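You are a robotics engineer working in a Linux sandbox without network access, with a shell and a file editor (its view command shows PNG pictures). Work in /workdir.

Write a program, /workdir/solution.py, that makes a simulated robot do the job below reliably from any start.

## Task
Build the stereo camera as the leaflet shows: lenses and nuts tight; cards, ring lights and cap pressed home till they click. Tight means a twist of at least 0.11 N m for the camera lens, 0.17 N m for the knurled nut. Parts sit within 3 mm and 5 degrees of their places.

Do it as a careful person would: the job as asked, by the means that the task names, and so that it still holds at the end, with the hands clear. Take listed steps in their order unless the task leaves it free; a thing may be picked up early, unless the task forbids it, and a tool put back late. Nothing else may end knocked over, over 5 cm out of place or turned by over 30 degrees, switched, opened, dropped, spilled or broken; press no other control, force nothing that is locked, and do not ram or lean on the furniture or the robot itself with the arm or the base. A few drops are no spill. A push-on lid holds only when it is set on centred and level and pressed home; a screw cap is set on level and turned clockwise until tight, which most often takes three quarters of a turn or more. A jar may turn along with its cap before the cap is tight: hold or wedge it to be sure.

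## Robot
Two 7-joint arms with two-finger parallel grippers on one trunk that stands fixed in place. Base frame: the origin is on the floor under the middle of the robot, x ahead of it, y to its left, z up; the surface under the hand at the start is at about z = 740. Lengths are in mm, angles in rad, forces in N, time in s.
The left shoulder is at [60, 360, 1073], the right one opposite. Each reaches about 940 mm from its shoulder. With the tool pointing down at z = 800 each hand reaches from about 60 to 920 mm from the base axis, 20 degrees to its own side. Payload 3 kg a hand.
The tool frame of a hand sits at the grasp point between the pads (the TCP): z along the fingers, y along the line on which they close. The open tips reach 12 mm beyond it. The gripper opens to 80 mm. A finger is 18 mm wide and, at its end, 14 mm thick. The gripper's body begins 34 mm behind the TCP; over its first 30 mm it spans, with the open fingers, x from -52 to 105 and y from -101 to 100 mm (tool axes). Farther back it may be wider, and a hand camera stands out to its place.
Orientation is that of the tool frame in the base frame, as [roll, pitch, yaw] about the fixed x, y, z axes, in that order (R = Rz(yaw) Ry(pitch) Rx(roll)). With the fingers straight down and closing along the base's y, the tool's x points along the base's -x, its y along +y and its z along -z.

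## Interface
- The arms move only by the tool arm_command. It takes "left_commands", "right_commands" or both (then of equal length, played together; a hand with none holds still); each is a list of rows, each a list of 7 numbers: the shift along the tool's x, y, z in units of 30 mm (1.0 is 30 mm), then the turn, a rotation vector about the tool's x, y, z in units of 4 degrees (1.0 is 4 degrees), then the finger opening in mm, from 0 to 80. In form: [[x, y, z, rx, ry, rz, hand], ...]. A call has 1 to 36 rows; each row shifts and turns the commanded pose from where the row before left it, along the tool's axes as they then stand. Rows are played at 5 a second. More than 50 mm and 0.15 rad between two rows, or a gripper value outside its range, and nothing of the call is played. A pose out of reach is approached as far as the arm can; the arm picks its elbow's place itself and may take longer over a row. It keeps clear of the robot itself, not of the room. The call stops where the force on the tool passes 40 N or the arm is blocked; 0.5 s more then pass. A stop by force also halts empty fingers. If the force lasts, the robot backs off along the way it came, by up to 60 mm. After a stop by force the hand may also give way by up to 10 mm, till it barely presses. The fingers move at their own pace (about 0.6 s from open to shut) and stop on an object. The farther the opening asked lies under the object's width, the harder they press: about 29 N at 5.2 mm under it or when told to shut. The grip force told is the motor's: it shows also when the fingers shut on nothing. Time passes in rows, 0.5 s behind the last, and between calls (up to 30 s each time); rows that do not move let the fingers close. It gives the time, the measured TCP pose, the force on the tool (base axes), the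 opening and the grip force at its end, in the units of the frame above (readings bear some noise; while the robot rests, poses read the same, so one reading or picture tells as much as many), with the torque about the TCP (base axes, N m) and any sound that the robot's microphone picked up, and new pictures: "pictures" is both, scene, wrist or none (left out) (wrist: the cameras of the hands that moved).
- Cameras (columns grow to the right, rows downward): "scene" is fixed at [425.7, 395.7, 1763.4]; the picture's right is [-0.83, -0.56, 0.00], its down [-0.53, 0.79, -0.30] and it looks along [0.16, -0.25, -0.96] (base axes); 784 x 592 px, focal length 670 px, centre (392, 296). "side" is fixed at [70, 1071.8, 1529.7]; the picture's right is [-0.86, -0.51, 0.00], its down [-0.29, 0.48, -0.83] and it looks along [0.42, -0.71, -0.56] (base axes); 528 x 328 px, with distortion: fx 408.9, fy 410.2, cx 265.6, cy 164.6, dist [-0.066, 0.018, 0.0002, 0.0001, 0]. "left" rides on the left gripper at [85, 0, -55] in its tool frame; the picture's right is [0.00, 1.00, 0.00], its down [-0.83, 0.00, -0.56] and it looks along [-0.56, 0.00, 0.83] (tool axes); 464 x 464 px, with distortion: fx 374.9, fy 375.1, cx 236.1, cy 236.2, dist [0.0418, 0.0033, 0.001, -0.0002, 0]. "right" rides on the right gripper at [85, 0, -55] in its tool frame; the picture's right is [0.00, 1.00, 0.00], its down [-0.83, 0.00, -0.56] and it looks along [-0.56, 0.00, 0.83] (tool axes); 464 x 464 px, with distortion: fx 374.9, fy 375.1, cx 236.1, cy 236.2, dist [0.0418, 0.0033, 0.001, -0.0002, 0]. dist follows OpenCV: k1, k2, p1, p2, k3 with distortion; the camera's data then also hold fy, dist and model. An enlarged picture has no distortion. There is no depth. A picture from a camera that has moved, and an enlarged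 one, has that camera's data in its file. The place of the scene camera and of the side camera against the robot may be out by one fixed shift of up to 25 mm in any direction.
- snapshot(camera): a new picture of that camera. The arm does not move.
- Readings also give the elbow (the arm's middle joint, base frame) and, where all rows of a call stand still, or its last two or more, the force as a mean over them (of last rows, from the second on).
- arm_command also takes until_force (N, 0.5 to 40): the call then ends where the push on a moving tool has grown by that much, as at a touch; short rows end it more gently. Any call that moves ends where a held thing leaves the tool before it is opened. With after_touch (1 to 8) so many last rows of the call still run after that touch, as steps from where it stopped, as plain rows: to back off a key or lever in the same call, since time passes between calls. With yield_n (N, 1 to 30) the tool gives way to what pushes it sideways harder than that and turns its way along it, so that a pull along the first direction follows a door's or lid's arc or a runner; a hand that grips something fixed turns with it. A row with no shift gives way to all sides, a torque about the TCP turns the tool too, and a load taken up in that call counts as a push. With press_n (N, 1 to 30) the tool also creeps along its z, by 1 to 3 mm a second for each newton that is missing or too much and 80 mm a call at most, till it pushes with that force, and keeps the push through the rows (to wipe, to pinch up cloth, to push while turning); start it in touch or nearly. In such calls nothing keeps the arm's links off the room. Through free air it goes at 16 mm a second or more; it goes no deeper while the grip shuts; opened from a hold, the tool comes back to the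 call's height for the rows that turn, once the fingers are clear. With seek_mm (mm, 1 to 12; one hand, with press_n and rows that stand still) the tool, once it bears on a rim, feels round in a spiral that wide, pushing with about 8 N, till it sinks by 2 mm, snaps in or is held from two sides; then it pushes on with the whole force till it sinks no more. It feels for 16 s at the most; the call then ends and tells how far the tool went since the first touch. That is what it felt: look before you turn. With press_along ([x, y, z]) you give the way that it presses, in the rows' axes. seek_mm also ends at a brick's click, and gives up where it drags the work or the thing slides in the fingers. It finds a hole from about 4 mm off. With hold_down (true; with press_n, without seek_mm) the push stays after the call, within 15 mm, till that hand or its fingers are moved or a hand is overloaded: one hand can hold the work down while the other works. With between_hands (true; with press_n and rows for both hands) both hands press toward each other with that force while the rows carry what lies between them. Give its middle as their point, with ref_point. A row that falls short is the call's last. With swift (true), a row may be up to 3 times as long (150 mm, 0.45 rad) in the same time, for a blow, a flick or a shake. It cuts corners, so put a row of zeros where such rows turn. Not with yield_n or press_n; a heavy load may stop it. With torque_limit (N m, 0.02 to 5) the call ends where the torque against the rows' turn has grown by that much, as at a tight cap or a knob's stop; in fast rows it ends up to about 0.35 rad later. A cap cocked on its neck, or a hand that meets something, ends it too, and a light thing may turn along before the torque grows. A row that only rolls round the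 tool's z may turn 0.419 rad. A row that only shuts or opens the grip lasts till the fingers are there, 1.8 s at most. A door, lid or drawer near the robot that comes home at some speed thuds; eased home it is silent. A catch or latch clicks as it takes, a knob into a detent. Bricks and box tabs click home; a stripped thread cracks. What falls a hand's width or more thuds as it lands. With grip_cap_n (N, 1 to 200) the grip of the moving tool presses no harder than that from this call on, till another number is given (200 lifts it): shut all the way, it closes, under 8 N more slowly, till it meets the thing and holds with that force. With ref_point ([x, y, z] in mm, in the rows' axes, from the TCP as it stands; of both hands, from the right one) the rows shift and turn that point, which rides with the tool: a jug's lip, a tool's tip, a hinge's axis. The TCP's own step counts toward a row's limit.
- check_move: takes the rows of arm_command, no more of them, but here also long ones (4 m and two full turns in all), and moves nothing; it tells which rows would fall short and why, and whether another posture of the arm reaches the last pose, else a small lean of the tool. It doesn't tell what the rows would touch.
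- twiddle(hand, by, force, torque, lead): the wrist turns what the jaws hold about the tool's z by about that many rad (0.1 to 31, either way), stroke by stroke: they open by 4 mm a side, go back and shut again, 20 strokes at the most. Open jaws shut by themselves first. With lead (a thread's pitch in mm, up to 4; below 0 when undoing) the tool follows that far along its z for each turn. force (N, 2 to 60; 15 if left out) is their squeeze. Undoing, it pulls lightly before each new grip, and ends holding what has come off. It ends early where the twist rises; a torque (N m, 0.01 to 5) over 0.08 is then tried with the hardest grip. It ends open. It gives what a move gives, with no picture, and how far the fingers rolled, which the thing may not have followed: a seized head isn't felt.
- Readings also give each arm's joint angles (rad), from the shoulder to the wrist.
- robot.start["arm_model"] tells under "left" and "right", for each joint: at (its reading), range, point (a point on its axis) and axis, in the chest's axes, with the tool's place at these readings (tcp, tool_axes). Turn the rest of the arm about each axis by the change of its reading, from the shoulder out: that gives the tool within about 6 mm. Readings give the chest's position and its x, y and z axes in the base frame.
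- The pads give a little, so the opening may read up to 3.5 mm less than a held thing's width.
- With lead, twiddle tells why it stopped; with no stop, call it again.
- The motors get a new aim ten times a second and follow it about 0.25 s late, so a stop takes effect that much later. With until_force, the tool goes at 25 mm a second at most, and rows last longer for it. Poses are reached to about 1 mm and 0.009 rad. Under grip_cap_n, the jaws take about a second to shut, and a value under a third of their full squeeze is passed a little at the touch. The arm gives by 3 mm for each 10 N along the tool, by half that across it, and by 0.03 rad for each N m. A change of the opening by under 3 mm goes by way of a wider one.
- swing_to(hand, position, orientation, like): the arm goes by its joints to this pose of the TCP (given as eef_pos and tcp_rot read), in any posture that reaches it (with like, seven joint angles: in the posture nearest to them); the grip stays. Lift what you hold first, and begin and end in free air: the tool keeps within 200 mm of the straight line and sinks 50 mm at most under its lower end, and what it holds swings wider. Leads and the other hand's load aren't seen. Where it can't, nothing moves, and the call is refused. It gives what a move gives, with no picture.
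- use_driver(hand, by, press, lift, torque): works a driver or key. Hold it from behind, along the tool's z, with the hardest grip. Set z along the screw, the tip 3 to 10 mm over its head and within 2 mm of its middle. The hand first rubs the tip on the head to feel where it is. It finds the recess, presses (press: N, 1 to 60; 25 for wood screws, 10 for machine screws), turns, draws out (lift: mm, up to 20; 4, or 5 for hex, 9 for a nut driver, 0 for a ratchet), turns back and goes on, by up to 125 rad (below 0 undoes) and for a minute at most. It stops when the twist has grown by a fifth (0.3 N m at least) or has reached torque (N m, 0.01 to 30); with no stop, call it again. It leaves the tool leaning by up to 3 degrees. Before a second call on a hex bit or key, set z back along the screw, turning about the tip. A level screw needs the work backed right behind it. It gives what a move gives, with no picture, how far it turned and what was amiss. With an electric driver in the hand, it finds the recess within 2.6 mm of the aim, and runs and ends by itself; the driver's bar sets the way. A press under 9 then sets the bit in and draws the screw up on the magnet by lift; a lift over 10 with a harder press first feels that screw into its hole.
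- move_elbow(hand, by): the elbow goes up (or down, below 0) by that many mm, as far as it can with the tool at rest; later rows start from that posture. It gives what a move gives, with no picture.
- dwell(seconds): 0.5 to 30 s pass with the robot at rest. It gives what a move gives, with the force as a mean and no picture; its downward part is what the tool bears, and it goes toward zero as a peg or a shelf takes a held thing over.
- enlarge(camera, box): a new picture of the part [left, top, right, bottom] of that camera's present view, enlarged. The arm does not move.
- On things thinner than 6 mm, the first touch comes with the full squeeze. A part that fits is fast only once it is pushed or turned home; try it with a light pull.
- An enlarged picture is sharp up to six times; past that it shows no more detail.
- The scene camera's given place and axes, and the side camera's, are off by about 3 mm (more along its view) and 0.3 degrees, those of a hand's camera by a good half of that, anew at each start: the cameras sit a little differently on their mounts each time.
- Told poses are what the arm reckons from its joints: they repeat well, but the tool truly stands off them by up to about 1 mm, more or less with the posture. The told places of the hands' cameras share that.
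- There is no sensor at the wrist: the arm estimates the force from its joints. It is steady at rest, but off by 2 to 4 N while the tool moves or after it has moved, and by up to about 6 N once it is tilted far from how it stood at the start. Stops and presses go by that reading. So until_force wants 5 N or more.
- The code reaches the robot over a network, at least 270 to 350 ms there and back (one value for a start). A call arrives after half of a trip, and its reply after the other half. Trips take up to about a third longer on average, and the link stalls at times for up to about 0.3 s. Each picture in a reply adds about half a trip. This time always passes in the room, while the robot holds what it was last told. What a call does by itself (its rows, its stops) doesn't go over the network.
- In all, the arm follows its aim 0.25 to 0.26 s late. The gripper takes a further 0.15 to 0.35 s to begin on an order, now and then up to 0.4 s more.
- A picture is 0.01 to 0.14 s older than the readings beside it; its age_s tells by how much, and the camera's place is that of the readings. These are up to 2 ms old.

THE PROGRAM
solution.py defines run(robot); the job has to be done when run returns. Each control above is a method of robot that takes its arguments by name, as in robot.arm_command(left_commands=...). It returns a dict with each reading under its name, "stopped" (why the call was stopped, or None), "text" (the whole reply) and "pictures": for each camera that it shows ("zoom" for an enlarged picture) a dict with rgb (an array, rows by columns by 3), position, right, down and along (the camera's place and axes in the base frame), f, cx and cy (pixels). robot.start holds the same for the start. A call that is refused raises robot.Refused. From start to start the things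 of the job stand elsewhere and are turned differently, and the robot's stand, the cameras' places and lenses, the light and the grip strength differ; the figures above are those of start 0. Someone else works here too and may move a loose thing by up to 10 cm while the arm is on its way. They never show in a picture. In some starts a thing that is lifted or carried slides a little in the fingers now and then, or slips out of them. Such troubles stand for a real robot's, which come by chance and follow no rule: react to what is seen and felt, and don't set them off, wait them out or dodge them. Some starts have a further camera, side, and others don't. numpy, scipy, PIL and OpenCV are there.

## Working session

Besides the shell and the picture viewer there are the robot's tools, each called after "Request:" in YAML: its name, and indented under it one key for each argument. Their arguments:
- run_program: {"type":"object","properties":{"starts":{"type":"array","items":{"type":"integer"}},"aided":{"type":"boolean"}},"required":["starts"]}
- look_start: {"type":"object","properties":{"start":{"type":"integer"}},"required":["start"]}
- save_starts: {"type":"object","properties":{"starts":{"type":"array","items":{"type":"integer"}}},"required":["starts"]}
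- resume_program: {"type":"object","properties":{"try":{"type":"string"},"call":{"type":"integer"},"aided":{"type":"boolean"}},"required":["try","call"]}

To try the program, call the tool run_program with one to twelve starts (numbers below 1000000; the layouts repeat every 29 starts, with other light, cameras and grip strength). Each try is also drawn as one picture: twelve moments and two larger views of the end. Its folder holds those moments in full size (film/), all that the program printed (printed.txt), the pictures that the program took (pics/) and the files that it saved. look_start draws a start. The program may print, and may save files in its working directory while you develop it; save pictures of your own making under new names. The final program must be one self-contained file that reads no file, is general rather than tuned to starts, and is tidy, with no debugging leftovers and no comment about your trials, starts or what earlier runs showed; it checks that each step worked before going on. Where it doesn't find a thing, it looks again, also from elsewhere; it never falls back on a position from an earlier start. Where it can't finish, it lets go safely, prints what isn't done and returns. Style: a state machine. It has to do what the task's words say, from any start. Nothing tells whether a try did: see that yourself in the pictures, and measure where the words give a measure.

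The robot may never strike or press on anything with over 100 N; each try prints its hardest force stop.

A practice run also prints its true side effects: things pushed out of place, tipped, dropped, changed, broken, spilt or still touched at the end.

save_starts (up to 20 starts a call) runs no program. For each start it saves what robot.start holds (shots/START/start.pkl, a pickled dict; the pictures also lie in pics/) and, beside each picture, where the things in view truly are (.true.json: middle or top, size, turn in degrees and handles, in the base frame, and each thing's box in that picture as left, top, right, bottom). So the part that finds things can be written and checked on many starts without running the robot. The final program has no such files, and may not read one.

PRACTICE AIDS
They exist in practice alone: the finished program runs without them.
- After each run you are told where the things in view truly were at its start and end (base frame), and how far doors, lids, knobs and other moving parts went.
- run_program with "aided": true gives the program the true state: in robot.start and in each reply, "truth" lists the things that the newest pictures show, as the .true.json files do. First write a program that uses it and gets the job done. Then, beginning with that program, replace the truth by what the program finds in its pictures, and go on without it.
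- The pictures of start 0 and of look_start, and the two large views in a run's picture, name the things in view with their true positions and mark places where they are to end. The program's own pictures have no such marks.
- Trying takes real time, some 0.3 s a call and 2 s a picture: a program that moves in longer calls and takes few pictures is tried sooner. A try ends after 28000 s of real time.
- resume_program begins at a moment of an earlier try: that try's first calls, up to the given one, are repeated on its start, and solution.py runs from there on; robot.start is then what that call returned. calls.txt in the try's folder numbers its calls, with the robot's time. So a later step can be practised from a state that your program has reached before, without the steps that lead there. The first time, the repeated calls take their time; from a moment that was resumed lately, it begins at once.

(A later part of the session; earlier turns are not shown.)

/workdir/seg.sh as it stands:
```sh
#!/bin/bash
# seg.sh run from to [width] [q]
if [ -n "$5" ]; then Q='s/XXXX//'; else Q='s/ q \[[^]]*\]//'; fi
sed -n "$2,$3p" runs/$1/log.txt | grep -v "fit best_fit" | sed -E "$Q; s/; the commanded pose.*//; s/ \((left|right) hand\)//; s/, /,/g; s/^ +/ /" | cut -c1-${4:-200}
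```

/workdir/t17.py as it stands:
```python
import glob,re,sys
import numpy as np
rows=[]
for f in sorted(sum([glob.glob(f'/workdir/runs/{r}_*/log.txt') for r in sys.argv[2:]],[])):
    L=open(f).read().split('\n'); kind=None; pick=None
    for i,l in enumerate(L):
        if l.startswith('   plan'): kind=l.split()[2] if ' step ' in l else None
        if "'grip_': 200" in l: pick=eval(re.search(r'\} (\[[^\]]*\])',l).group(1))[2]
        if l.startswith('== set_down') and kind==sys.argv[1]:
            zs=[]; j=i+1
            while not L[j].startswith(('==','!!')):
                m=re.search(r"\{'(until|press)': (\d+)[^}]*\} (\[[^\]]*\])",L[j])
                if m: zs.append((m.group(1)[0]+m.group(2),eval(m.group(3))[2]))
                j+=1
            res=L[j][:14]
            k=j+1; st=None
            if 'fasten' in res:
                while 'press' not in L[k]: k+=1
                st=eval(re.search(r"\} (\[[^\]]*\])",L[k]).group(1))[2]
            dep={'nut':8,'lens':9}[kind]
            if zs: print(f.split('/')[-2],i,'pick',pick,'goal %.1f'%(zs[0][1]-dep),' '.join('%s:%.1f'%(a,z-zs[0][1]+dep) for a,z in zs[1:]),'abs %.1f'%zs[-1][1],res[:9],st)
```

View /workdir/runs/037_start128/film.png

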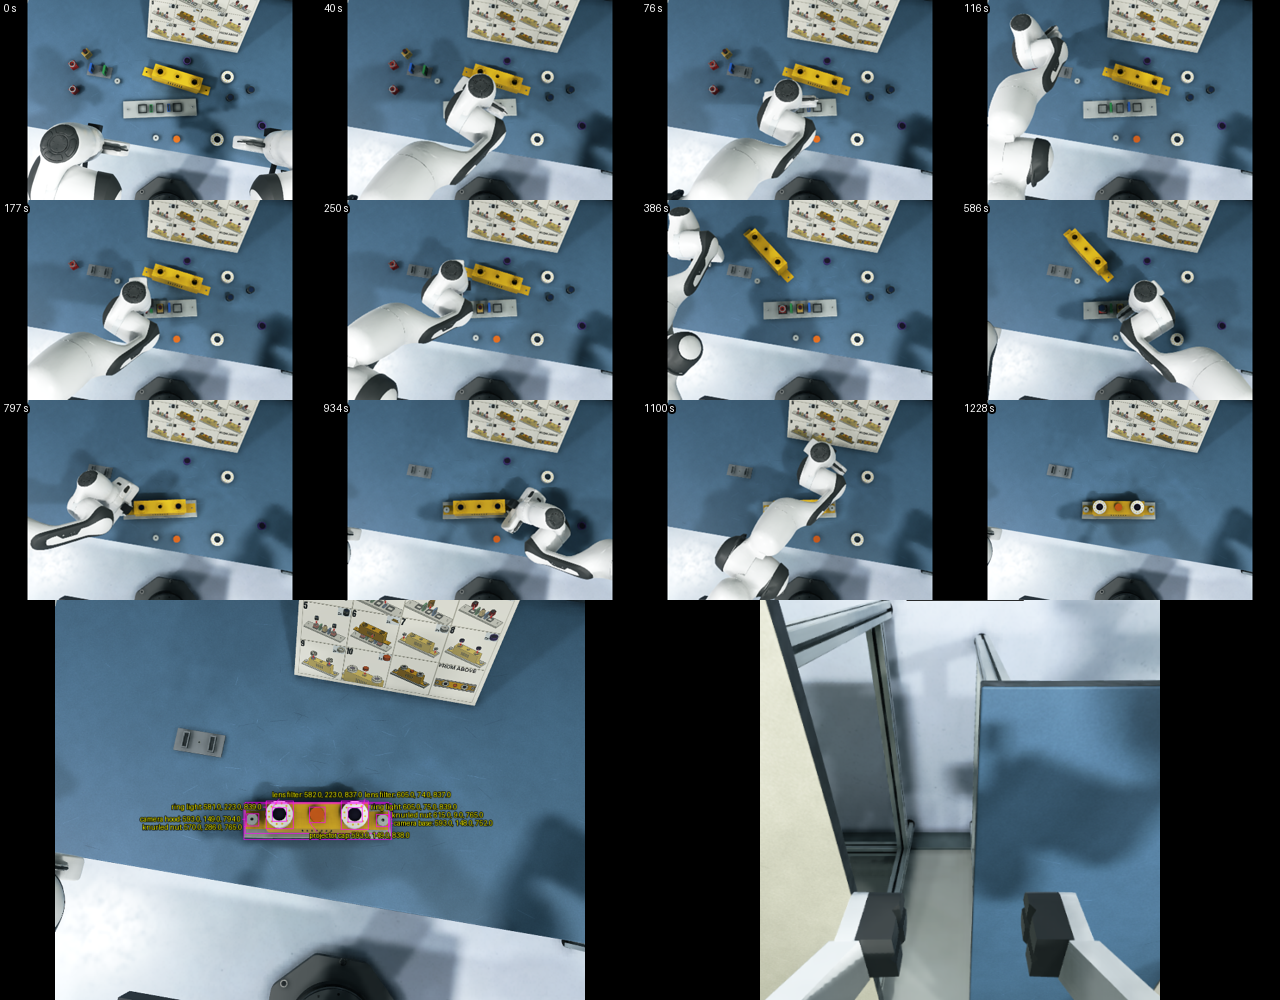

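```bash
cd /workdir && n=$(grep -n '^!! ratchet' runs/037_start120/log.txt | cut -d: -f1); ./seg.sh 037_start120 $((n-32)) $((n+8)) 200; echo ...; sed -n "$((n+8)),$((n+110))p" runs/037_start120/log.txt | grep -E "^(==|!!|   (plan|identify|likeliest|found))|torqu" | cut -c1-220
```

```text
== grasp 683.8 9
 . 230 686.6 r 4  [557.4,19.2,776.9] F [-0.7,-1.9,2.0] Tz 0.09 w 37.0 0.0 
 . 231 688.4 r 5 {'until': 10} [557.4,18.5,758.1] F [-1.3,-1.0,2.4] Tz 0.06 w 37.0 0.0 
 . 232 689.9 r 2 {'grip_': 200} [557.4,18.6,758.1] F [-1.3,-0.7,2.4] Tz -0.05 w 24.4 11.7 
== carry 689.9 9
 . 233 695.0 r 21  [677.7,-87.4,866.2] F [-0.5,-1.5,1.1] Tz -0.06 w 24.4 11.7 
 look 45 [677.7,-87.4,866.2,127.1,-26.3,-0.03]
 fit locate_assembly base 10 score 0.64 n 401 moved [-0.15,0.24,-0.55] [0.0,0.0,-0.01] at [679.13,54.85,739.45] -90.3 
 fit locate_stud stud 1 score 1.00 n 25 moved [-0.07,-1.61,0.0] [0.0,0.0,0.0] at [678.4,-86.76,756.45] -90.3 
 STALE
== set_down 695.0 9
 . 235 698.1 r 4  [678.4,-86.4,808.2] F [-0.6,0.2,1.0] Tz 0.03 w 24.4 11.8 
 . 236 699.4 r 1  [678.3,-86.8,807.8] F [-0.5,-0.4,1.1] Tz 0.0 w 24.1 27.4 
 . 237 701.1 r 4 {'until': 9} [678.5,-86.8,789.0] F [-1.2,-1.3,1.5] Tz 0.04 w 24.1 27.8 
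 . 238 703.4 r 8 {'until': 6} [678.3,-87.4,781.3] F [-1.1,-0.6,1.6] Tz 0.0 w 24.1 28.0 ["stopped in row 7: force
 STALE
== fasten 703.4 9
 STALE
== start_thread 703.4 9
 . 239 706.7 r 12 {'press': 4} [677.5,-87.3,782.7] F [-1.6,-0.6,4.3] Tz -0.09 w 24.1 27.8 
 . 240 708.6 r 2  [678.0,-86.9,779.3] F [-0.7,0.8,2.4] Tz 0.03 w 32.1 0.0 
 STALE
== ratchet 708.6 9
 . 241 718.0 r 33  [678.1,-87.8,779.0] F [-1.2,-1.1,1.7] Tz 0.02 w 21.1 0.1 
!! ratchet Setback the nut has left the fingers 
== recover 718.0 9
 . 242 719.9 l 3  [418.7,570.3,1039.0] F [0.8,-2.0,0.3] Tz -0.06 w 39.9 0.1 
 . 243 722.8 r 8  [677.0,-87.4,857.6] F [-0.6,-0.4,0.3] Tz 0.03 w 29.1 0.1 
 STALE
== survey 722.8 9
 . 244 725.4 r 9  [418.9,-569.1,1038.9] F [0.0,-0.4,-0.7] Tz -0.06 w 29.1 0.1 
 . 245 727.5 l 5  [620.2,479.8,1150.1] F [0.7,1.2,1.2] Tz -0.04 w 39.9 0.0 
 look 46 [620.2,479.8,1150.1,0.02,20.0,0.19]
...
   found [('base', 679, 54, -90), ('ring ', 837, -240, 0), ('ring ', 555, -79, 0), ('filte', 685, -406, 0), ('filte', 672, -211, 0), ('cap', 729, -197, 0), ('nut?', 678, -87, -90), ('leafl', 987, 68, -3), ('holde', 774, 
== calibrate 741.8 9
== choose 741.8 9
== examine 741.8 9
   identify nut sure 0.65 [662.83, -125.7, 748.1] lean 180 guess [677.73, -87.3, 764.45] 
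== choose 754.8 9
   plan right nut tumble 24.2 [662.19, -128.76, 756.93, 78.28, -30.0, 0.0] -> [564.0, -232.0, 757.66, 78.28, 51.0, 0.0] cost 57.27 cpu 0.34
== approach 754.8 9
== grasp 760.6 9
== carry 767.0 9
== set_down 771.8 9
== put_down 777.5 9
== choose 781.5 9
== examine 781.5 9
   identify nut sure 0.66 [562.17, -238.12, 752.18] lean 90 guess [562.33, -240.06, 752.1] 
== choose 791.3 9
   plan right nut tumble 24.2 [560.69, -245.75, 756.05, -100.97, 51.0, 0.0] -> [560.69, -245.75, 757.39, 19.03, -30.0, 0.0] cost 25.74 cpu 0.22
== approach 791.3 9
== grasp 796.5 9
== carry 803.5 9
== set_down 809.9 9
== put_down 815.1 9
== choose 818.5 9
== examine 818.5 9
   identify nut sure 0.66 [564.13, -245.14, 748.1] lean 0 guess [563.15, -244.9, 748.1] 
== choose 829.5 9
   plan right nut step 24.2 [564.13, -245.14, 757.33, 75.1, -26.0, 0.0] -> [678.81, -84.85, 774.31, 127.84, -26.0, 0.0] cost 8.59 cpu 0.22
== approach 829.5 9
== grasp 835.1 9
== carry 841.5 9
```

```bash
cd /workdir && python t17.py lens 037 | awk '{print $1,$6,$7,$8,$9,$10,$11,$12}' | paste - - ; python t17.py nut 037 | awk '{print $1,$6,$7,$8,$9,$10,$11,$12}' | paste - -; for d in runs/037_*; do echo "$d: nut torque stops $(grep -c "'torqu.*stopped" $d/log.txt) of $(grep -c "'torqu" $d/log.txt); twiddles $(grep -c 'twiddle.*torque asked' $d/log.txt) of $(grep -c twiddle $d/log.txt); snaps $(grep -c -E 'heard.*(snap|click)' $d/log.txt) push_home $(grep -c '== push_home' $d/log.txt)"; done
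```

```text
037_start119 820.2 u6:-0.2 abs 820.0 == fasten 819.8	037_start119 818.8 u6:0.7 abs 819.5 == fasten 819.0
037_start120 819.4 u6:0.5 abs 819.9 == fasten 819.4	037_start120 820.6 u6:-0.5 abs 820.1 == fasten 820.1
037_start121 820.7 u6:-0.2 abs 820.5 == fasten 820.4	037_start121 820.2 u6:0.3 abs 820.5 == fasten 820.2
037_start122 819.6 u6:0.6 abs 820.2 == fasten 820.1	037_start122 819.0 u6:0.0 abs 819.0 == fasten 818.8
037_start123 818.5 u6:1.0 abs 819.5 == fasten 819.3	037_start123 820.1 u6:-0.1 abs 820.0 == fasten 820.1
037_start124 819.3 u6:0.6 abs 819.9 == fasten 819.7	037_start124 819.4 u6:0.1 abs 819.5 == fasten 819.3
037_start125 818.8 u6:1.2 abs 820.0 == fasten 819.5	037_start125 820.0 u6:-0.1 abs 819.9 == fasten 819.4
037_start126 820.5 u6:-0.4 abs 820.1 == fasten 820.0	037_start126 819.8 u6:0.7 abs 820.5 == fasten 820.0
037_start127 819.0 u6:0.7 abs 819.7 == fasten 819.2	037_start127 817.9 u6:2.0 abs 819.9 == fasten 819.7
037_start128 817.8 u6:1.5 abs 819.3 == fasten 819.0	037_start128 819.1 u6:0.1 abs 819.2 == fasten 819.0
037_start129 819.4 u6:0.9 abs 820.3 == fasten 820.1	037_start129 820.3 u6:0.3 abs 820.6 == fasten 820.4
037_start130 819.5 u6:0.3 abs 819.8 == fasten 819.6	037_start130 819.7 u6:0.8 abs 820.5 == fasten 820.0
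037_start119 780.0 u6:-0.4 abs 779.6 == fasten 779.1	037_start119 779.6 u6:0.3 abs 779.9 == fasten 779.5
037_start120 779.6 u6:0.2 abs 779.8 == fasten 779.7	037_start120 781.0 u6:0.3 abs 781.3 == fasten 782.7
037_start120 779.3 u6:1.0 abs 780.3 == fasten 779.1	037_start121 779.8 u6:-0.1 abs 779.7 == fasten 779.5
037_start121 781.3 u6:-1.1 abs 780.2 == fasten 780.0	037_start122 779.9 u6:0.0 abs 779.9 == fasten 779.6
037_start122 781.7 u6:-1.0 abs 780.7 == fasten 780.7	037_start123 781.9 u6:-1.2 abs 780.7 == fasten 780.5
037_start123 780.8 u6:2.0 u12:-0.5 abs 780.3 == fasten	037_start124 779.4 u6:3.0 u12:0.8 abs 780.2 == fasten
037_start124 780.8 u6:-0.4 abs 780.4 == fasten 780.2	037_start125 779.0 u6:0.4 abs 779.4 == fasten 779.1
037_start125 779.8 u6:-0.2 abs 779.6 == fasten 779.4	037_start126 780.1 u6:-1.1 abs 779.0 == fasten 778.6
037_start126 780.6 u6:-0.3 abs 780.3 == fasten 780.2	037_start127 780.3 u6:-0.6 abs 779.7 == fasten 779.3
037_start127 779.4 u6:0.1 abs 779.5 == fasten 779.4	037_start128 779.3 u6:0.6 abs 779.9 == fasten 779.6
037_start128 780.0 u6:-0.6 abs 779.4 == fasten 779.4	037_start129 780.3 u6:1.5 u12:1.5 p3:-0.3 abs 780.0 ==
037_start129 780.4 u6:-0.6 abs 779.8 == fasten 779.8	037_start130 778.6 u6:0.3 abs 778.9 == fasten 778.6
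037_start130 780.5 u6:-0.1 abs 780.4 == fasten 780.2	
runs/037_start119: nut torque stops 4 of 5; twiddles 2 of 4; snaps 5 push_home 0
runs/037_start120: nut torque stops 4 of 8; twiddles 2 of 4; snaps 5 push_home 0
runs/037_start121: nut torque stops 4 of 6; twiddles 2 of 4; snaps 5 push_home 0
runs/037_start122: nut torque stops 4 of 6; twiddles 2 of 4; snaps 5 push_home 0
runs/037_start123: nut torque stops 4 of 7; twiddles 2 of 4; snaps 5 push_home 0
runs/037_start124: nut torque stops 4 of 6; twiddles 2 of 4; snaps 5 push_home 0
runs/037_start125: nut torque stops 4 of 6; twiddles 2 of 4; snaps 5 push_home 0
runs/037_start126: nut torque stops 4 of 6; twiddles 2 of 4; snaps 5 push_home 0
runs/037_start127: nut torque stops 4 of 7; twiddles 2 of 4; snaps 5 push_home 0
runs/037_start128: nut torque stops 4 of 6; twiddles 2 of 4; snaps 5 push_home 0
runs/037_start129: nut torque stops 4 of 6; twiddles 2 of 4; snaps 5 push_home 0
runs/037_start130: nut torque stops 4 of 6; twiddles 2 of 4; snaps 5 push_home 0
```

```bash
cd /workdir && cat src/a_shapes.py src/b_vision.py
```

```text
"""Builds the stereo camera of the leaflet.

The hand cameras find every part by its colour and then fit a model of its shape to the edges in
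the picture. A planner picks hand, wrist turn and lean for each part so that the hand stays clear
of everything else, and a state machine works through the leaflet, checking each step.
Lengths are in mm, angles in degrees and forces in N, all in the robot's base frame.
"""
from collections import Counter
from contextlib import suppress
from dataclasses import dataclass
from functools import lru_cache, partial
from itertools import product

import cv2
import numpy as np
from scipy.spatial.transform import Rotation

# ---------------------------------------------------------------------------------------------
# Shapes
# ---------------------------------------------------------------------------------------------

TABLE = 740.0
X, Y, Z = np.eye(3)

PALETTE = {
    'table': (80, 128, 165), 'hand': (0, 0, 0), 'grey': (190, 194, 190), 'white': (225, 226, 215),
    'slate': (115, 120, 120), 'black': (32, 36, 40), 'red': (205, 38, 36), 'wine': (80, 32, 36),
    'gold': (190, 160, 65), 'yellow': (230, 186, 34), 'orange': (228, 102, 30),
    'green': (48, 150, 76), 'blue': (42, 100, 195), 'navy': (36, 52, 98),
    'purple': (112, 72, 185), 'smoke': (50, 44, 66), 'rust': (150, 68, 18),
}
COLOURS = list(PALETTE)


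def unit(vector):
    return vector / np.maximum(np.linalg.norm(vector, axis=-1, keepdims=True), 1e-9)


def turn(axis, degrees):
    return Rotation.from_rotvec(np.radians(degrees) * np.asarray(axis, float)).as_matrix()


def wrap(angle, period=360.0):
    return (angle + period / 2) % period - period / 2


@dataclass
class Solid:
    """An upright prism, round or square, that may have a hole of the same form through it."""
    colour: str
    is_round: bool
    centre: np.ndarray
    half: np.ndarray
    hole: np.ndarray

    def _span(self, origin, rays, half):
        """Where rays enter and leave the endless prism of this half size."""
        if self.is_round:
            a = (rays[:, :2] ** 2).sum(1) + 1e-12
            b = rays[:, :2] @ origin[:2]
            square = b * b - a * (origin[:2] @ origin[:2] - half[0] ** 2)
            root = np.sqrt(np.maximum(square, 0))
            return np.where(square > 0, (-b - root) / a, np.inf), (root - b) / a
        middle, width = -origin[:2] / rays[:, :2], half[:2] / np.abs(rays[:, :2])
        return (middle - width).max(1), (middle + width).min(1)

    def hit(self, origin, rays):
        """How far each ray goes before it meets the solid."""
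        origin = origin - self.centre
        middle, width = -origin[2] / rays[:, 2], self.half[2] / np.abs(rays[:, 2])
        enter, leave = self._span(origin, rays, self.half)
        enter, leave = np.maximum(enter, middle - width), np.minimum(leave, middle + width)
        if self.hole.any():
            near, far = self._span(origin, rays, self.hole)
            enter = np.where((near < enter) & (enter < far), far, enter)
        return np.where((enter < leave) & (enter > 0), enter, np.inf)

    def distance(self, points):
        """How far points are from the solid, taken as filled; below zero inside it."""
        off = np.abs(points - self.centre)
        if self.is_round:
            off = np.c_[np.hypot(off[:, 0], off[:, 1]), off[:, 2]] - self.half[1:]
        else:
            off = off - self.half
        return np.linalg.norm(np.maximum(off, 0), axis=1) + np.minimum(off.max(1), 0)

    def grown(self, pad):
        return Solid(self.colour, self.is_round, self.centre, self.half + pad, np.zeros(2))

    def corners(self):
        """Points that span the solid."""
        a = np.linspace(0, 2 * np.pi, 16, False)
        ring = np.c_[np.cos(a), np.sin(a)] if self.is_round else product((1, -1), repeat=2)
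        return self.centre + self.half * [[x, y, z] for x, y in ring for z in (1, -1)]

    def edges(self, eye, step):
        """Points and directions along all lines that can show as an edge from `eye`."""
        lines, points, tangents = [], [], []
        for half in (self.half[:2], self.hole) if self.hole.any() else (self.half[:2],):
            for z in (-self.half[2], self.half[2]):
                if self.is_round:
                    a = np.linspace(0, 2 * np.pi, max(10, int(6.3 * half[0] / step)), False)
                    points.append(np.c_[half[0] * np.cos(a), half[0] * np.sin(a), z + 0 * a])
                    tangents.append(np.c_[-np.sin(a), np.cos(a), 0 * a])
                else:
                    ring = np.array([[1, 1, 1], [-1, 1, 1], [-1, -1, 1], [1, -1, 1]]) * [*half, z]
                    lines += zip(ring, np.roll(ring, 1, axis=0))
        if self.is_round:
            dx, dy = (eye - self.centre)[:2]
            spread = np.arccos(min(1.0, self.half[0] / (np.hypot(dx, dy) + 1e-9)))
            a = np.arctan2(dy, dx) + np.array([spread, -spread])
            posts = self.half[0] * np.c_[np.cos(a), np.sin(a)]
        else:
            posts = self.half[:2] * list(product((1, -1), repeat=2))
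        lines += [(np.r_[p, -self.half[2]], np.r_[p, self.half[2]]) for p in posts]
        for start, end in lines:
            count = int(np.linalg.norm(end - start) / step)
            points.append(start + np.outer((np.arange(count) + 0.5) / max(count, 1), end - start))
            tangents.append(np.tile(unit(end - start), (count, 1)))
        return np.vstack(points) + self.centre, np.vstack(tangents)


def block(colour, length, width, low, high, x=0.0, y=0.0, hole=(0, 0)):
    return Solid(colour, False, np.array([x, y, (low + high) / 2]),
                 np.array([length, width, high - low]) / 2, np.array(hole) / 2)


def tube(colour, diameter, low, high, x=0.0, bore=0.0):
    return Solid(colour, True, np.array([x, 0, (low + high) / 2]),
                 np.array([diameter, diameter, high - low]) / 2, np.array([bore, bore]) / 2)


def card(colour):
    chips = [block('black', 10.2, 11.2, z, z + 11.2, y=y)
             for z in (15.3, 31.5) for y in (-8.6, 8.6)]
    return [block(colour, 10, 37.5, 10, 48), block('gold', 5.5, 27, 0, 10), *chips]


def window(x, length, bore, collar):
    """A stretch of the hood's roof with a round hole in it."""
    return [block('yellow', length, 54, 74, 78, x, hole=(bore, bore)),
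            tube('yellow', collar, 74, 78, x, bore)]


# Each shape stands on z = 0. The base's x runs along it, from the green slot to the blue one.
SHAPES = {
    'base': [block('grey', 320, 74.6, 0, 12), block('black', 31.8, 42, 12, 22, hole=(25, 35)),
             block('green', 11.4, 34.5, 12, 22, -37.5), block('blue', 11.4, 34.5, 12, 22, 37.5),
             *(block('black', 37.8, 37.8, 12, 22, x, hole=(31, 31)) for x in (-75, 75)),
             *(tube('grey', 6, 12, 24.5, x) for x in (-140, 140))],
    'stud': [tube('grey', 6, 0, 7.5)],      # as much of it as stands above the hood's flange
    'holder': [block('slate', 110, 50, 0, 5),
               *(block('slate', 12.5, 34.5, 5, 15, x) for x in (-30, 30))],
    'green card': card('green'),
    'blue card': card('blue'),
    'projector': [block('gold', 23.4, 33.8, 0, 45.6), tube('black', 17.6, 45.6, 61.8),
                  tube('wine', 12, 61, 61.9)],
    'cube': [block('red', 29.6, 29.6, 0, 31), tube('grey', 28, 31, 37.6, bore=21),
             tube('red', 21, 31, 37.5, bore=20.8)],
    'lens': [tube('grey', 20, 0, 5.2), tube('black', 29.5, 5.2, 31.2),
             tube('white', 29.6, 24.8, 27.2), tube('navy', 21.6, 30, 31.3)],
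    'hood': [block('yellow', 310, 41, 0, 5), block('yellow', 210, 54, 0, 74, hole=(204, 48)),
             block('black', 204, 48, 5, 70),
             *window(0, 90, 13, 20), tube('yellow', 20, 78, 84, 0, 13),
             *window(-75, 60, 23.5, 42), tube('yellow', 42, 78, 84, -75, 35),
             *window(75, 60, 23.5, 42), tube('yellow', 42, 78, 84, 75, 35)],
    'nut': [tube('grey', 15.5, 0, 4), tube('grey', 24.4, 4, 16), tube('black', 6.5, -0.1, 16.1)],
    'filter': [tube('purple', 33.3, 0, 14.2, bore=26.5), tube('smoke', 26.5, 0.1, 14.1)],
    'ring light': [tube('white', 54, 0, 17.8, bore=27.4), tube('black', 27.4, 17, 17.7),
                   tube('slate', 42.4, -0.1, 1)],
    'cap': [tube('orange', 29.6, 0, 14.9), tube('rust', 23, -0.1, 1)],
}


# How well it is known where and how a thing lies.
GUESSED, PRESUMED, EXAMINED = range(3)


@dataclass(eq=False)
class Thing:
    """A set of solids somewhere in the room."""
    kind: str
    position: np.ndarray
    axes: np.ndarray
    solids: list = None
    certainty: int = PRESUMED

    def __post_init__(self):
        self.solids = self.solids or SHAPES[self.kind]
        low = np.min([s.centre - s.half for s in self.solids], axis=0)
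        high = np.max([s.centre + s.half for s in self.solids], axis=0)
        self.bounds = Solid('', False, (low + high) / 2, (high - low) / 2, np.zeros(2))

    @property
    def yaw(self):
        return np.degrees(np.arctan2(self.axes[1, 0], self.axes[0, 0]))

    @property
    def middle(self):
        return self.to_room(self.bounds.centre)

    @property
    def body(self):
        return max(self.solids, key=lambda solid: np.prod(solid.half))

    @property
    def lean(self):
        return np.degrees(np.arccos(np.clip(self.axes[2, 2], -1, 1)))

    @property
    def is_long(self):
        return self.bounds.half[0] > 100

    @property
    def is_round(self):
        return all(solid.is_round for solid in self.solids)

    @property
    def looks_round(self):
        """Whether a turn about the vertical leaves it as it is."""
        return self.is_round and abs(self.axes[2, 2]) > 0.99

    def to_room(self, points):
        return np.asarray(points, float) @ self.axes.T + self.position

    def to_own(self, points):
        return (points - self.position) @ self.axes

    def placed(self, position, axes):
        return Thing(self.kind, np.array(position, float), axes, self.solids)

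    def moved(self, offset):
        return self.placed(self.position + offset, self.axes)

    def copy(self):
        return self.moved(0)

    def shift(self, twist, pivot):
        """Moves it by twist[:3] and turns it by the rotation vector twist[3:] about `pivot`."""
        rotation = Rotation.from_rotvec(twist[3:]).as_matrix()
        self.position = pivot + rotation @ (self.position - pivot) + twist[:3]
        self.axes = rotation @ self.axes

    def outline(self, step=6.0):
        return self.to_room(np.vstack([s.edges(X * 1e3, step)[0] for s in self.solids]))

    def corners(self):
        return self.to_room(np.vstack([solid.corners() for solid in self.solids]))

    def distance(self, points):
        own = self.to_own(points)
        return np.min([solid.distance(own) for solid in self.solids], axis=0)


def standing(kind, x, y, yaw=0.0, z=TABLE):
    return Thing(kind, np.array([x, y, z], float), turn(Z, yaw))


def without(things, *some):
    return [thing for thing in things if thing not in some]


def fingers(opening, pad=0.0):
    """The two fingers in the tool frame, each grown by `pad` on all sides."""
    return [block('hand', length + 2 * pad, outer - inner + 2 * pad, low - pad, high + pad,
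                  y=side * (opening + inner + outer) / 2)
            for side in (-1, 1)
            for length, inner, outer, low, high in (
                (18, 0, 14.5, -7, 12), (20, 8, 21, -13, -7), (22, 11, 26.5, -34, -13))]


HAND_BODY = [block('hand', 40, 206, -112, -34), block('hand', 24, 32, -82, -46, x=-40),
             block('hand', 36, 28, -82, -48, x=90), block('hand', 90, 180, -190, -108)]


# ---------------------------------------------------------------------------------------------
# Fitting shapes to pictures
# ---------------------------------------------------------------------------------------------

def log_colour(rgb):
    return np.log(np.asarray(rgb, np.float32) + 12)


TONES = log_colour(list(PALETTE.values()))


class View:
    """A picture without distortion, and where it was taken from."""

    def __init__(self, picture, hand=None, mount=np.zeros(6)):
        self.rgb = np.ascontiguousarray(picture['rgb'], np.uint8)
        self.tones = log_colour(cv2.GaussianBlur(self.rgb.astype(np.float32), (0, 0), 0.8))
        self.focal = float(picture['f'])
        self.centre = np.array([picture['cx'], picture['cy']], float)
        self.eye = np.array(picture['position'], float)
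        self.axes = np.array([picture['right'], picture['down'], picture['along']], float).T
        self.hand = hand
        self.remount(mount)

    def remount(self, error):
        """Corrects the camera's place by a shift and a turn in its own axes."""
        self.eye = self.eye + self.axes @ error[:3]
        self.axes = self.axes @ Rotation.from_rotvec(error[3:]).as_matrix()

    def project(self, points):
        own = (points - self.eye) @ self.axes
        depth = np.maximum(own[..., 2], 1e-3)
        return self.centre + self.focal * own[..., :2] / depth[..., None], depth

    def rays(self, pixels):
        flat = (np.atleast_2d(pixels) - self.centre) / self.focal
        return np.c_[flat, np.ones(len(flat))] @ self.axes.T + 1e-9

    def on_level(self, pixels, z):
        rays = self.rays(pixels)
        return self.eye + rays * ((z - self.eye[2]) / np.minimum(rays[:, 2:], -1e-3))

    def inside(self, pixels, border=0.0):
        size = np.array(self.rgb.shape[1::-1])
        return ((pixels >= border) & (pixels <= size - 1 - border)).all(-1)

    def render(self, pixels, things):
        """The colour and the depth that the models give at these pixels."""
        rays = self.rays(pixels)
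        depth = np.where(rays[:, 2] < 0, (TABLE - self.eye[2]) / rays[:, 2], 1e6)
        colour = np.zeros(len(rays), int)
        for thing in things + ([self.hand] if self.hand else []):
            eye, own = thing.to_own(self.eye), rays @ thing.axes
            near = np.flatnonzero((thing.bounds.hit(eye, own) < depth)
                                  | (thing.bounds.distance(eye[None]) < 0))
            for solid in thing.solids if len(near) else ():
                hit = solid.hit(eye, own[near])
                front = hit < depth[near]
                depth[near[front]] = hit[front]
                colour[near[front]] = COLOURS.index(solid.colour)
        return colour, depth


class Edges:
    """The edges that a group of things should show in a view, and the picture across them.

    For each edge point, `strength` tells how much the picture looks like the expected change of
    colour at each of the offsets `across` (mm); `pull` is the way in the room that offsets count.
    """

    def __init__(self, view, group, scene, reach, focus=None):
        scale = view.focal / max(np.linalg.norm(group[0].middle - view.eye), 30)
        step = max(1.5 if max(t.bounds.half[0] for t in group) < 60 else 2.5, 2.5 / scale)
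        found = [(thing.to_room(p), t @ thing.axes.T) for thing in group for solid in thing.solids
                 for p, t in [solid.edges(thing.to_own(view.eye), step)]]
        points, tangents = (np.vstack(part) for part in zip(*found))
        pixels, depth = view.project(points)
        keep = view.inside(pixels, 4) & (depth > 15)
        points, tangents, pixels, depth = points[keep], tangents[keep], pixels[keep], depth[keep]
        along = unit(view.project(points + 0.1 * tangents)[0] - pixels)
        normal, per_mm = along[:, ::-1] * [1, -1], view.focal / depth[:, None]
        things = group + [thing for thing in scene if thing not in group]
        gap = normal * np.maximum(0.4 * per_mm, 0.7)
        colour, seen = view.render(np.vstack([pixels - gap, pixels + gap]), things)
        colour, seen = colour.reshape(2, -1), seen.reshape(2, -1)
        keep = ((colour[0] != colour[1]) & (colour != COLOURS.index('hand')).all(0)
                & (np.abs(seen.min(0) - depth) < 2 + 3 / per_mm[:, 0]))
        self.points, pixels, normal, per_mm = points[keep], pixels[keep], normal[keep], per_mm[keep]
        self.pull = np.c_[normal, -((pixels - view.centre) * normal).sum(1) / view.focal]
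        self.pull = self.pull @ view.axes.T
        self.weight = np.ones(len(self.points))
        if focus is not None:
            self.weight /= 1 + ((self.points - focus) ** 2).sum(1) / 60 ** 2
        self.tolerance = max(0.5, 1.0 / scale)
        pitch = self.tolerance / 3
        count = int(reach / pitch) + 2
        self.across = np.arange(-count, count + 1) * pitch
        self.strength = np.zeros((0, len(self.across)))
        if len(self.points):
            change = TONES[colour[1, keep]] - TONES[colour[0, keep]]
            offsets = np.arange(-count - 4, count + 5) * pitch
            path = pixels[:, None] + (normal * per_mm)[:, None] * offsets[:, None]
            self.strength = self._steps(view, path.astype(np.float32), change)

    @staticmethod
    def _steps(view, path, change):
        """Steps in colour along each path. Hue counts more than brightness, which shadows alter."""
        change = unit(change) * np.minimum(np.linalg.norm(change, axis=1, keepdims=True), 0.9)
        key = change - 0.85 * change.mean(1, keepdims=True)
        key /= np.maximum((key * change).sum(1, keepdims=True), 0.05)
        tones = cv2.remap(view.tones, path[..., 0], path[..., 1], cv2.INTER_LINEAR,
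                          borderMode=cv2.BORDER_REPLICATE)
        level = (tones * key[:, None].astype(np.float32)).sum(2)
        kernel = np.array([[-1, -2, -2, -1.5, 0, 1.5, 2, 2, 1]], np.float32) / 5.5
        return np.maximum(cv2.filter2D(level, -1, kernel)[:, 4:-4], 0)

    def slopes(self, pivot):
        """How each edge point's offset changes with a shift and a turn about `pivot`."""
        return np.c_[self.pull, np.cross(self.points - pivot, self.pull)]

    def nearest(self, spread):
        """For each edge point, the offset of the best step near it and how much it counts."""
        rows = np.arange(len(self.points))
        padded = np.pad(self.strength, ((0, 0), (1, 1)), constant_values=np.inf)
        peaks = (self.strength >= padded[:, :-2]) & (self.strength > padded[:, 2:])
        merit = peaks * np.minimum(self.strength, 0.8) * np.exp(-0.5 * (self.across / spread) ** 2)
        best = np.clip(merit.argmax(1), 1, len(self.across) - 2)
        before, peak, after = (self.strength[rows, best + k] for k in (-1, 0, 1))
        curvature = np.maximum(2 * peak - before - after, 1e-6)
        fraction = np.clip(0.5 * (after - before) / curvature, -1, 1)
        offset = self.across[best] + fraction * (self.across[1] - self.across[0])
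        return offset, self.weight * peaks[rows, best] * np.clip((peak - 0.1) / 0.3, 0, 1)


def solve(slopes, offsets, weights, tolerance, stiffness, pulled=0.0):
    """Robust least squares, with a spring of `stiffness` that pulls the answer to `pulled`."""
    answer = np.zeros(slopes.shape[1])
    for width in (4, 2, 1, 1):
        share = weights / (1 + ((offsets - slopes @ answer) / (width * tolerance)) ** 2)
        answer = np.linalg.solve((slopes.T * share) @ slopes + np.diag(stiffness),
                                 (slopes.T * share) @ offsets + stiffness * pulled)
    return answer


def slide(axis, spread):
    return np.r_[axis, 0, 0, 0] * spread


def swivel(axis, degrees):
    return np.r_[0, 0, 0, axis] * np.radians(degrees)


def on_table(thing, spread, degrees):
    """The ways in which a standing thing may be off its assumed place, each at its likely size."""
    ways = [slide(X, spread), slide(Y, spread)]
    return ways if thing.looks_round else ways + [swivel(Z, degrees)]


def fit(views, group, scene, ways, search=True, focus=None):
    """Moves a rigid group of things along `ways` till its edges lie on those in the views.

    Returns the share of edge points that then match, and how many there are.
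    """
    ways = np.array(ways).T
    pivot = group[0].middle if focus is None else focus
    size = np.linalg.norm(group[0].bounds.half)
    extent = np.linalg.norm(ways[:3], axis=0) + size * np.linalg.norm(ways[3:], axis=0)
    moved, score, count = np.zeros(ways.shape[1]), 0.0, 0
    for stage in range(0 if search else 1, 4):
        reach = 2.2 * np.linalg.norm(extent[:3]) if stage == 0 else 3.0
        edges = [Edges(view, group, scene, reach, focus) for view in views]
        edges = [e for e in edges if len(e.points)]
        count = sum(len(e.points) for e in edges)
        if count < 8:
            return 0.0, count
        slopes = [e.slopes(pivot) @ ways for e in edges]
        tolerance = np.mean([e.tolerance for e in edges])
        if stage == 0:
            step = best_on_grid(edges, slopes, extent)
        else:
            offsets, weights = (np.concatenate(part) for part in zip(
                *(e.nearest(tolerance * (3 if stage == 1 else 1.5)) for e in edges)))
            step = solve(np.vstack(slopes), offsets, weights, tolerance,
                         np.full(len(moved), 2.0), -moved)
            close = np.abs(offsets - np.vstack(slopes) @ step) < 1.3 * tolerance
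            score = (weights * close).sum() / sum(e.weight.sum() for e in edges)
        moved += step
        for thing in group:
            thing.shift(ways @ step, pivot)
        pivot = pivot + (ways @ step)[:3]
    return score, count


def best_fit(views, group, scene, trials, focus=None):
    """Fits copies of a group, once for each trial: a twist to start from, the ways, a handicap."""
    results = []
    for twist, ways, handicap in trials:
        copies = [thing.copy() for thing in group]
        for thing in copies:
            thing.shift(twist + np.zeros(6), group[0].position)
        score, count = fit(views, copies, scene, ways, True, focus)
        results.append((score * min(1.0, count / 25) - handicap, copies))
    return max(results, key=lambda result: result[0])


def best_on_grid(edges, slopes, extent):
    """Tries the first three ways on a grid of twice their likely size; gives the best step."""
    ticks = [np.linspace(-2, 2, 2 * int(np.clip(2 * e / 1.2, 1, 8)) + 1) for e in extent[:3]]
    grid = np.array(list(product(*ticks)))
    cell = max(e * (t[1] - t[0]) for e, t in zip(extent, ticks))
    merit = np.zeros(len(grid))
    for e, slope in zip(edges, slopes):
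        pitch, some = e.across[1] - e.across[0], slice(None, None, len(e.points) // 250 + 1)
        kernel = np.ones((1, 2 * int(cell / pitch / 2) + 1), np.uint8)
        strength = cv2.dilate(np.minimum(e.strength[some], 0.6), kernel)
        index = np.rint((slope[some, :len(ticks)] @ grid.T - e.across[0]) / pitch).astype(int)
        merit += e.weight[some] @ np.take_along_axis(strength, index.clip(0, len(e.across) - 1), 1)
    best = grid[(merit * (1 - 0.01 * (grid ** 2).sum(1))).argmax()]
    return np.r_[best, np.zeros(len(extent) - len(best))]


def calibrate(views, base, scene):
    """How a hand camera is off its told place, from views of the base at several wrist turns."""
    spread = np.r_[[2.0] * 3, [0.004] * 3]
    total, scores = np.zeros(6), []
    for stage in range(5):
        slopes, offsets, weights, scores = [], [], [], []
        for view in views:
            copy = base.copy()
            others = [thing for thing in scene if thing is not base]
            scores.append(fit([view], [copy], others, on_table(base, 4, 1), stage == 0)[0])
            edges = Edges(view, [copy], others, 3.0)
            offset, weight = edges.nearest(1.0)
            true = base.to_room(copy.to_own(edges.points))
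            camera = edges.slopes(view.eye)
            slopes.append(np.c_[-camera[:, :3] @ view.axes, -camera[:, 3:] @ view.axes,
                                edges.slopes(base.position)[:, [0, 1, 5]]])
            offsets.append(offset + ((edges.points - true) * edges.pull).sum(1))
            weights.append(weight)
        step = solve(np.vstack(slopes), np.concatenate(offsets), np.concatenate(weights), 0.7,
                     np.r_[8 / spread ** 2, 1e-3, 1e-3, 1], np.r_[-total, 0, 0, 0])
        total += step[:6]
        base.shift(np.r_[step[6:8], 0, 0, 0, step[8]], base.position)
        for view in views:
            view.remount(step[:6])
    misfit = [np.average(np.abs(o), weights=w + 1e-9) for o, w in zip(offsets, weights) if len(o)]
    return total, min(scores), max(misfit, default=np.inf)
```

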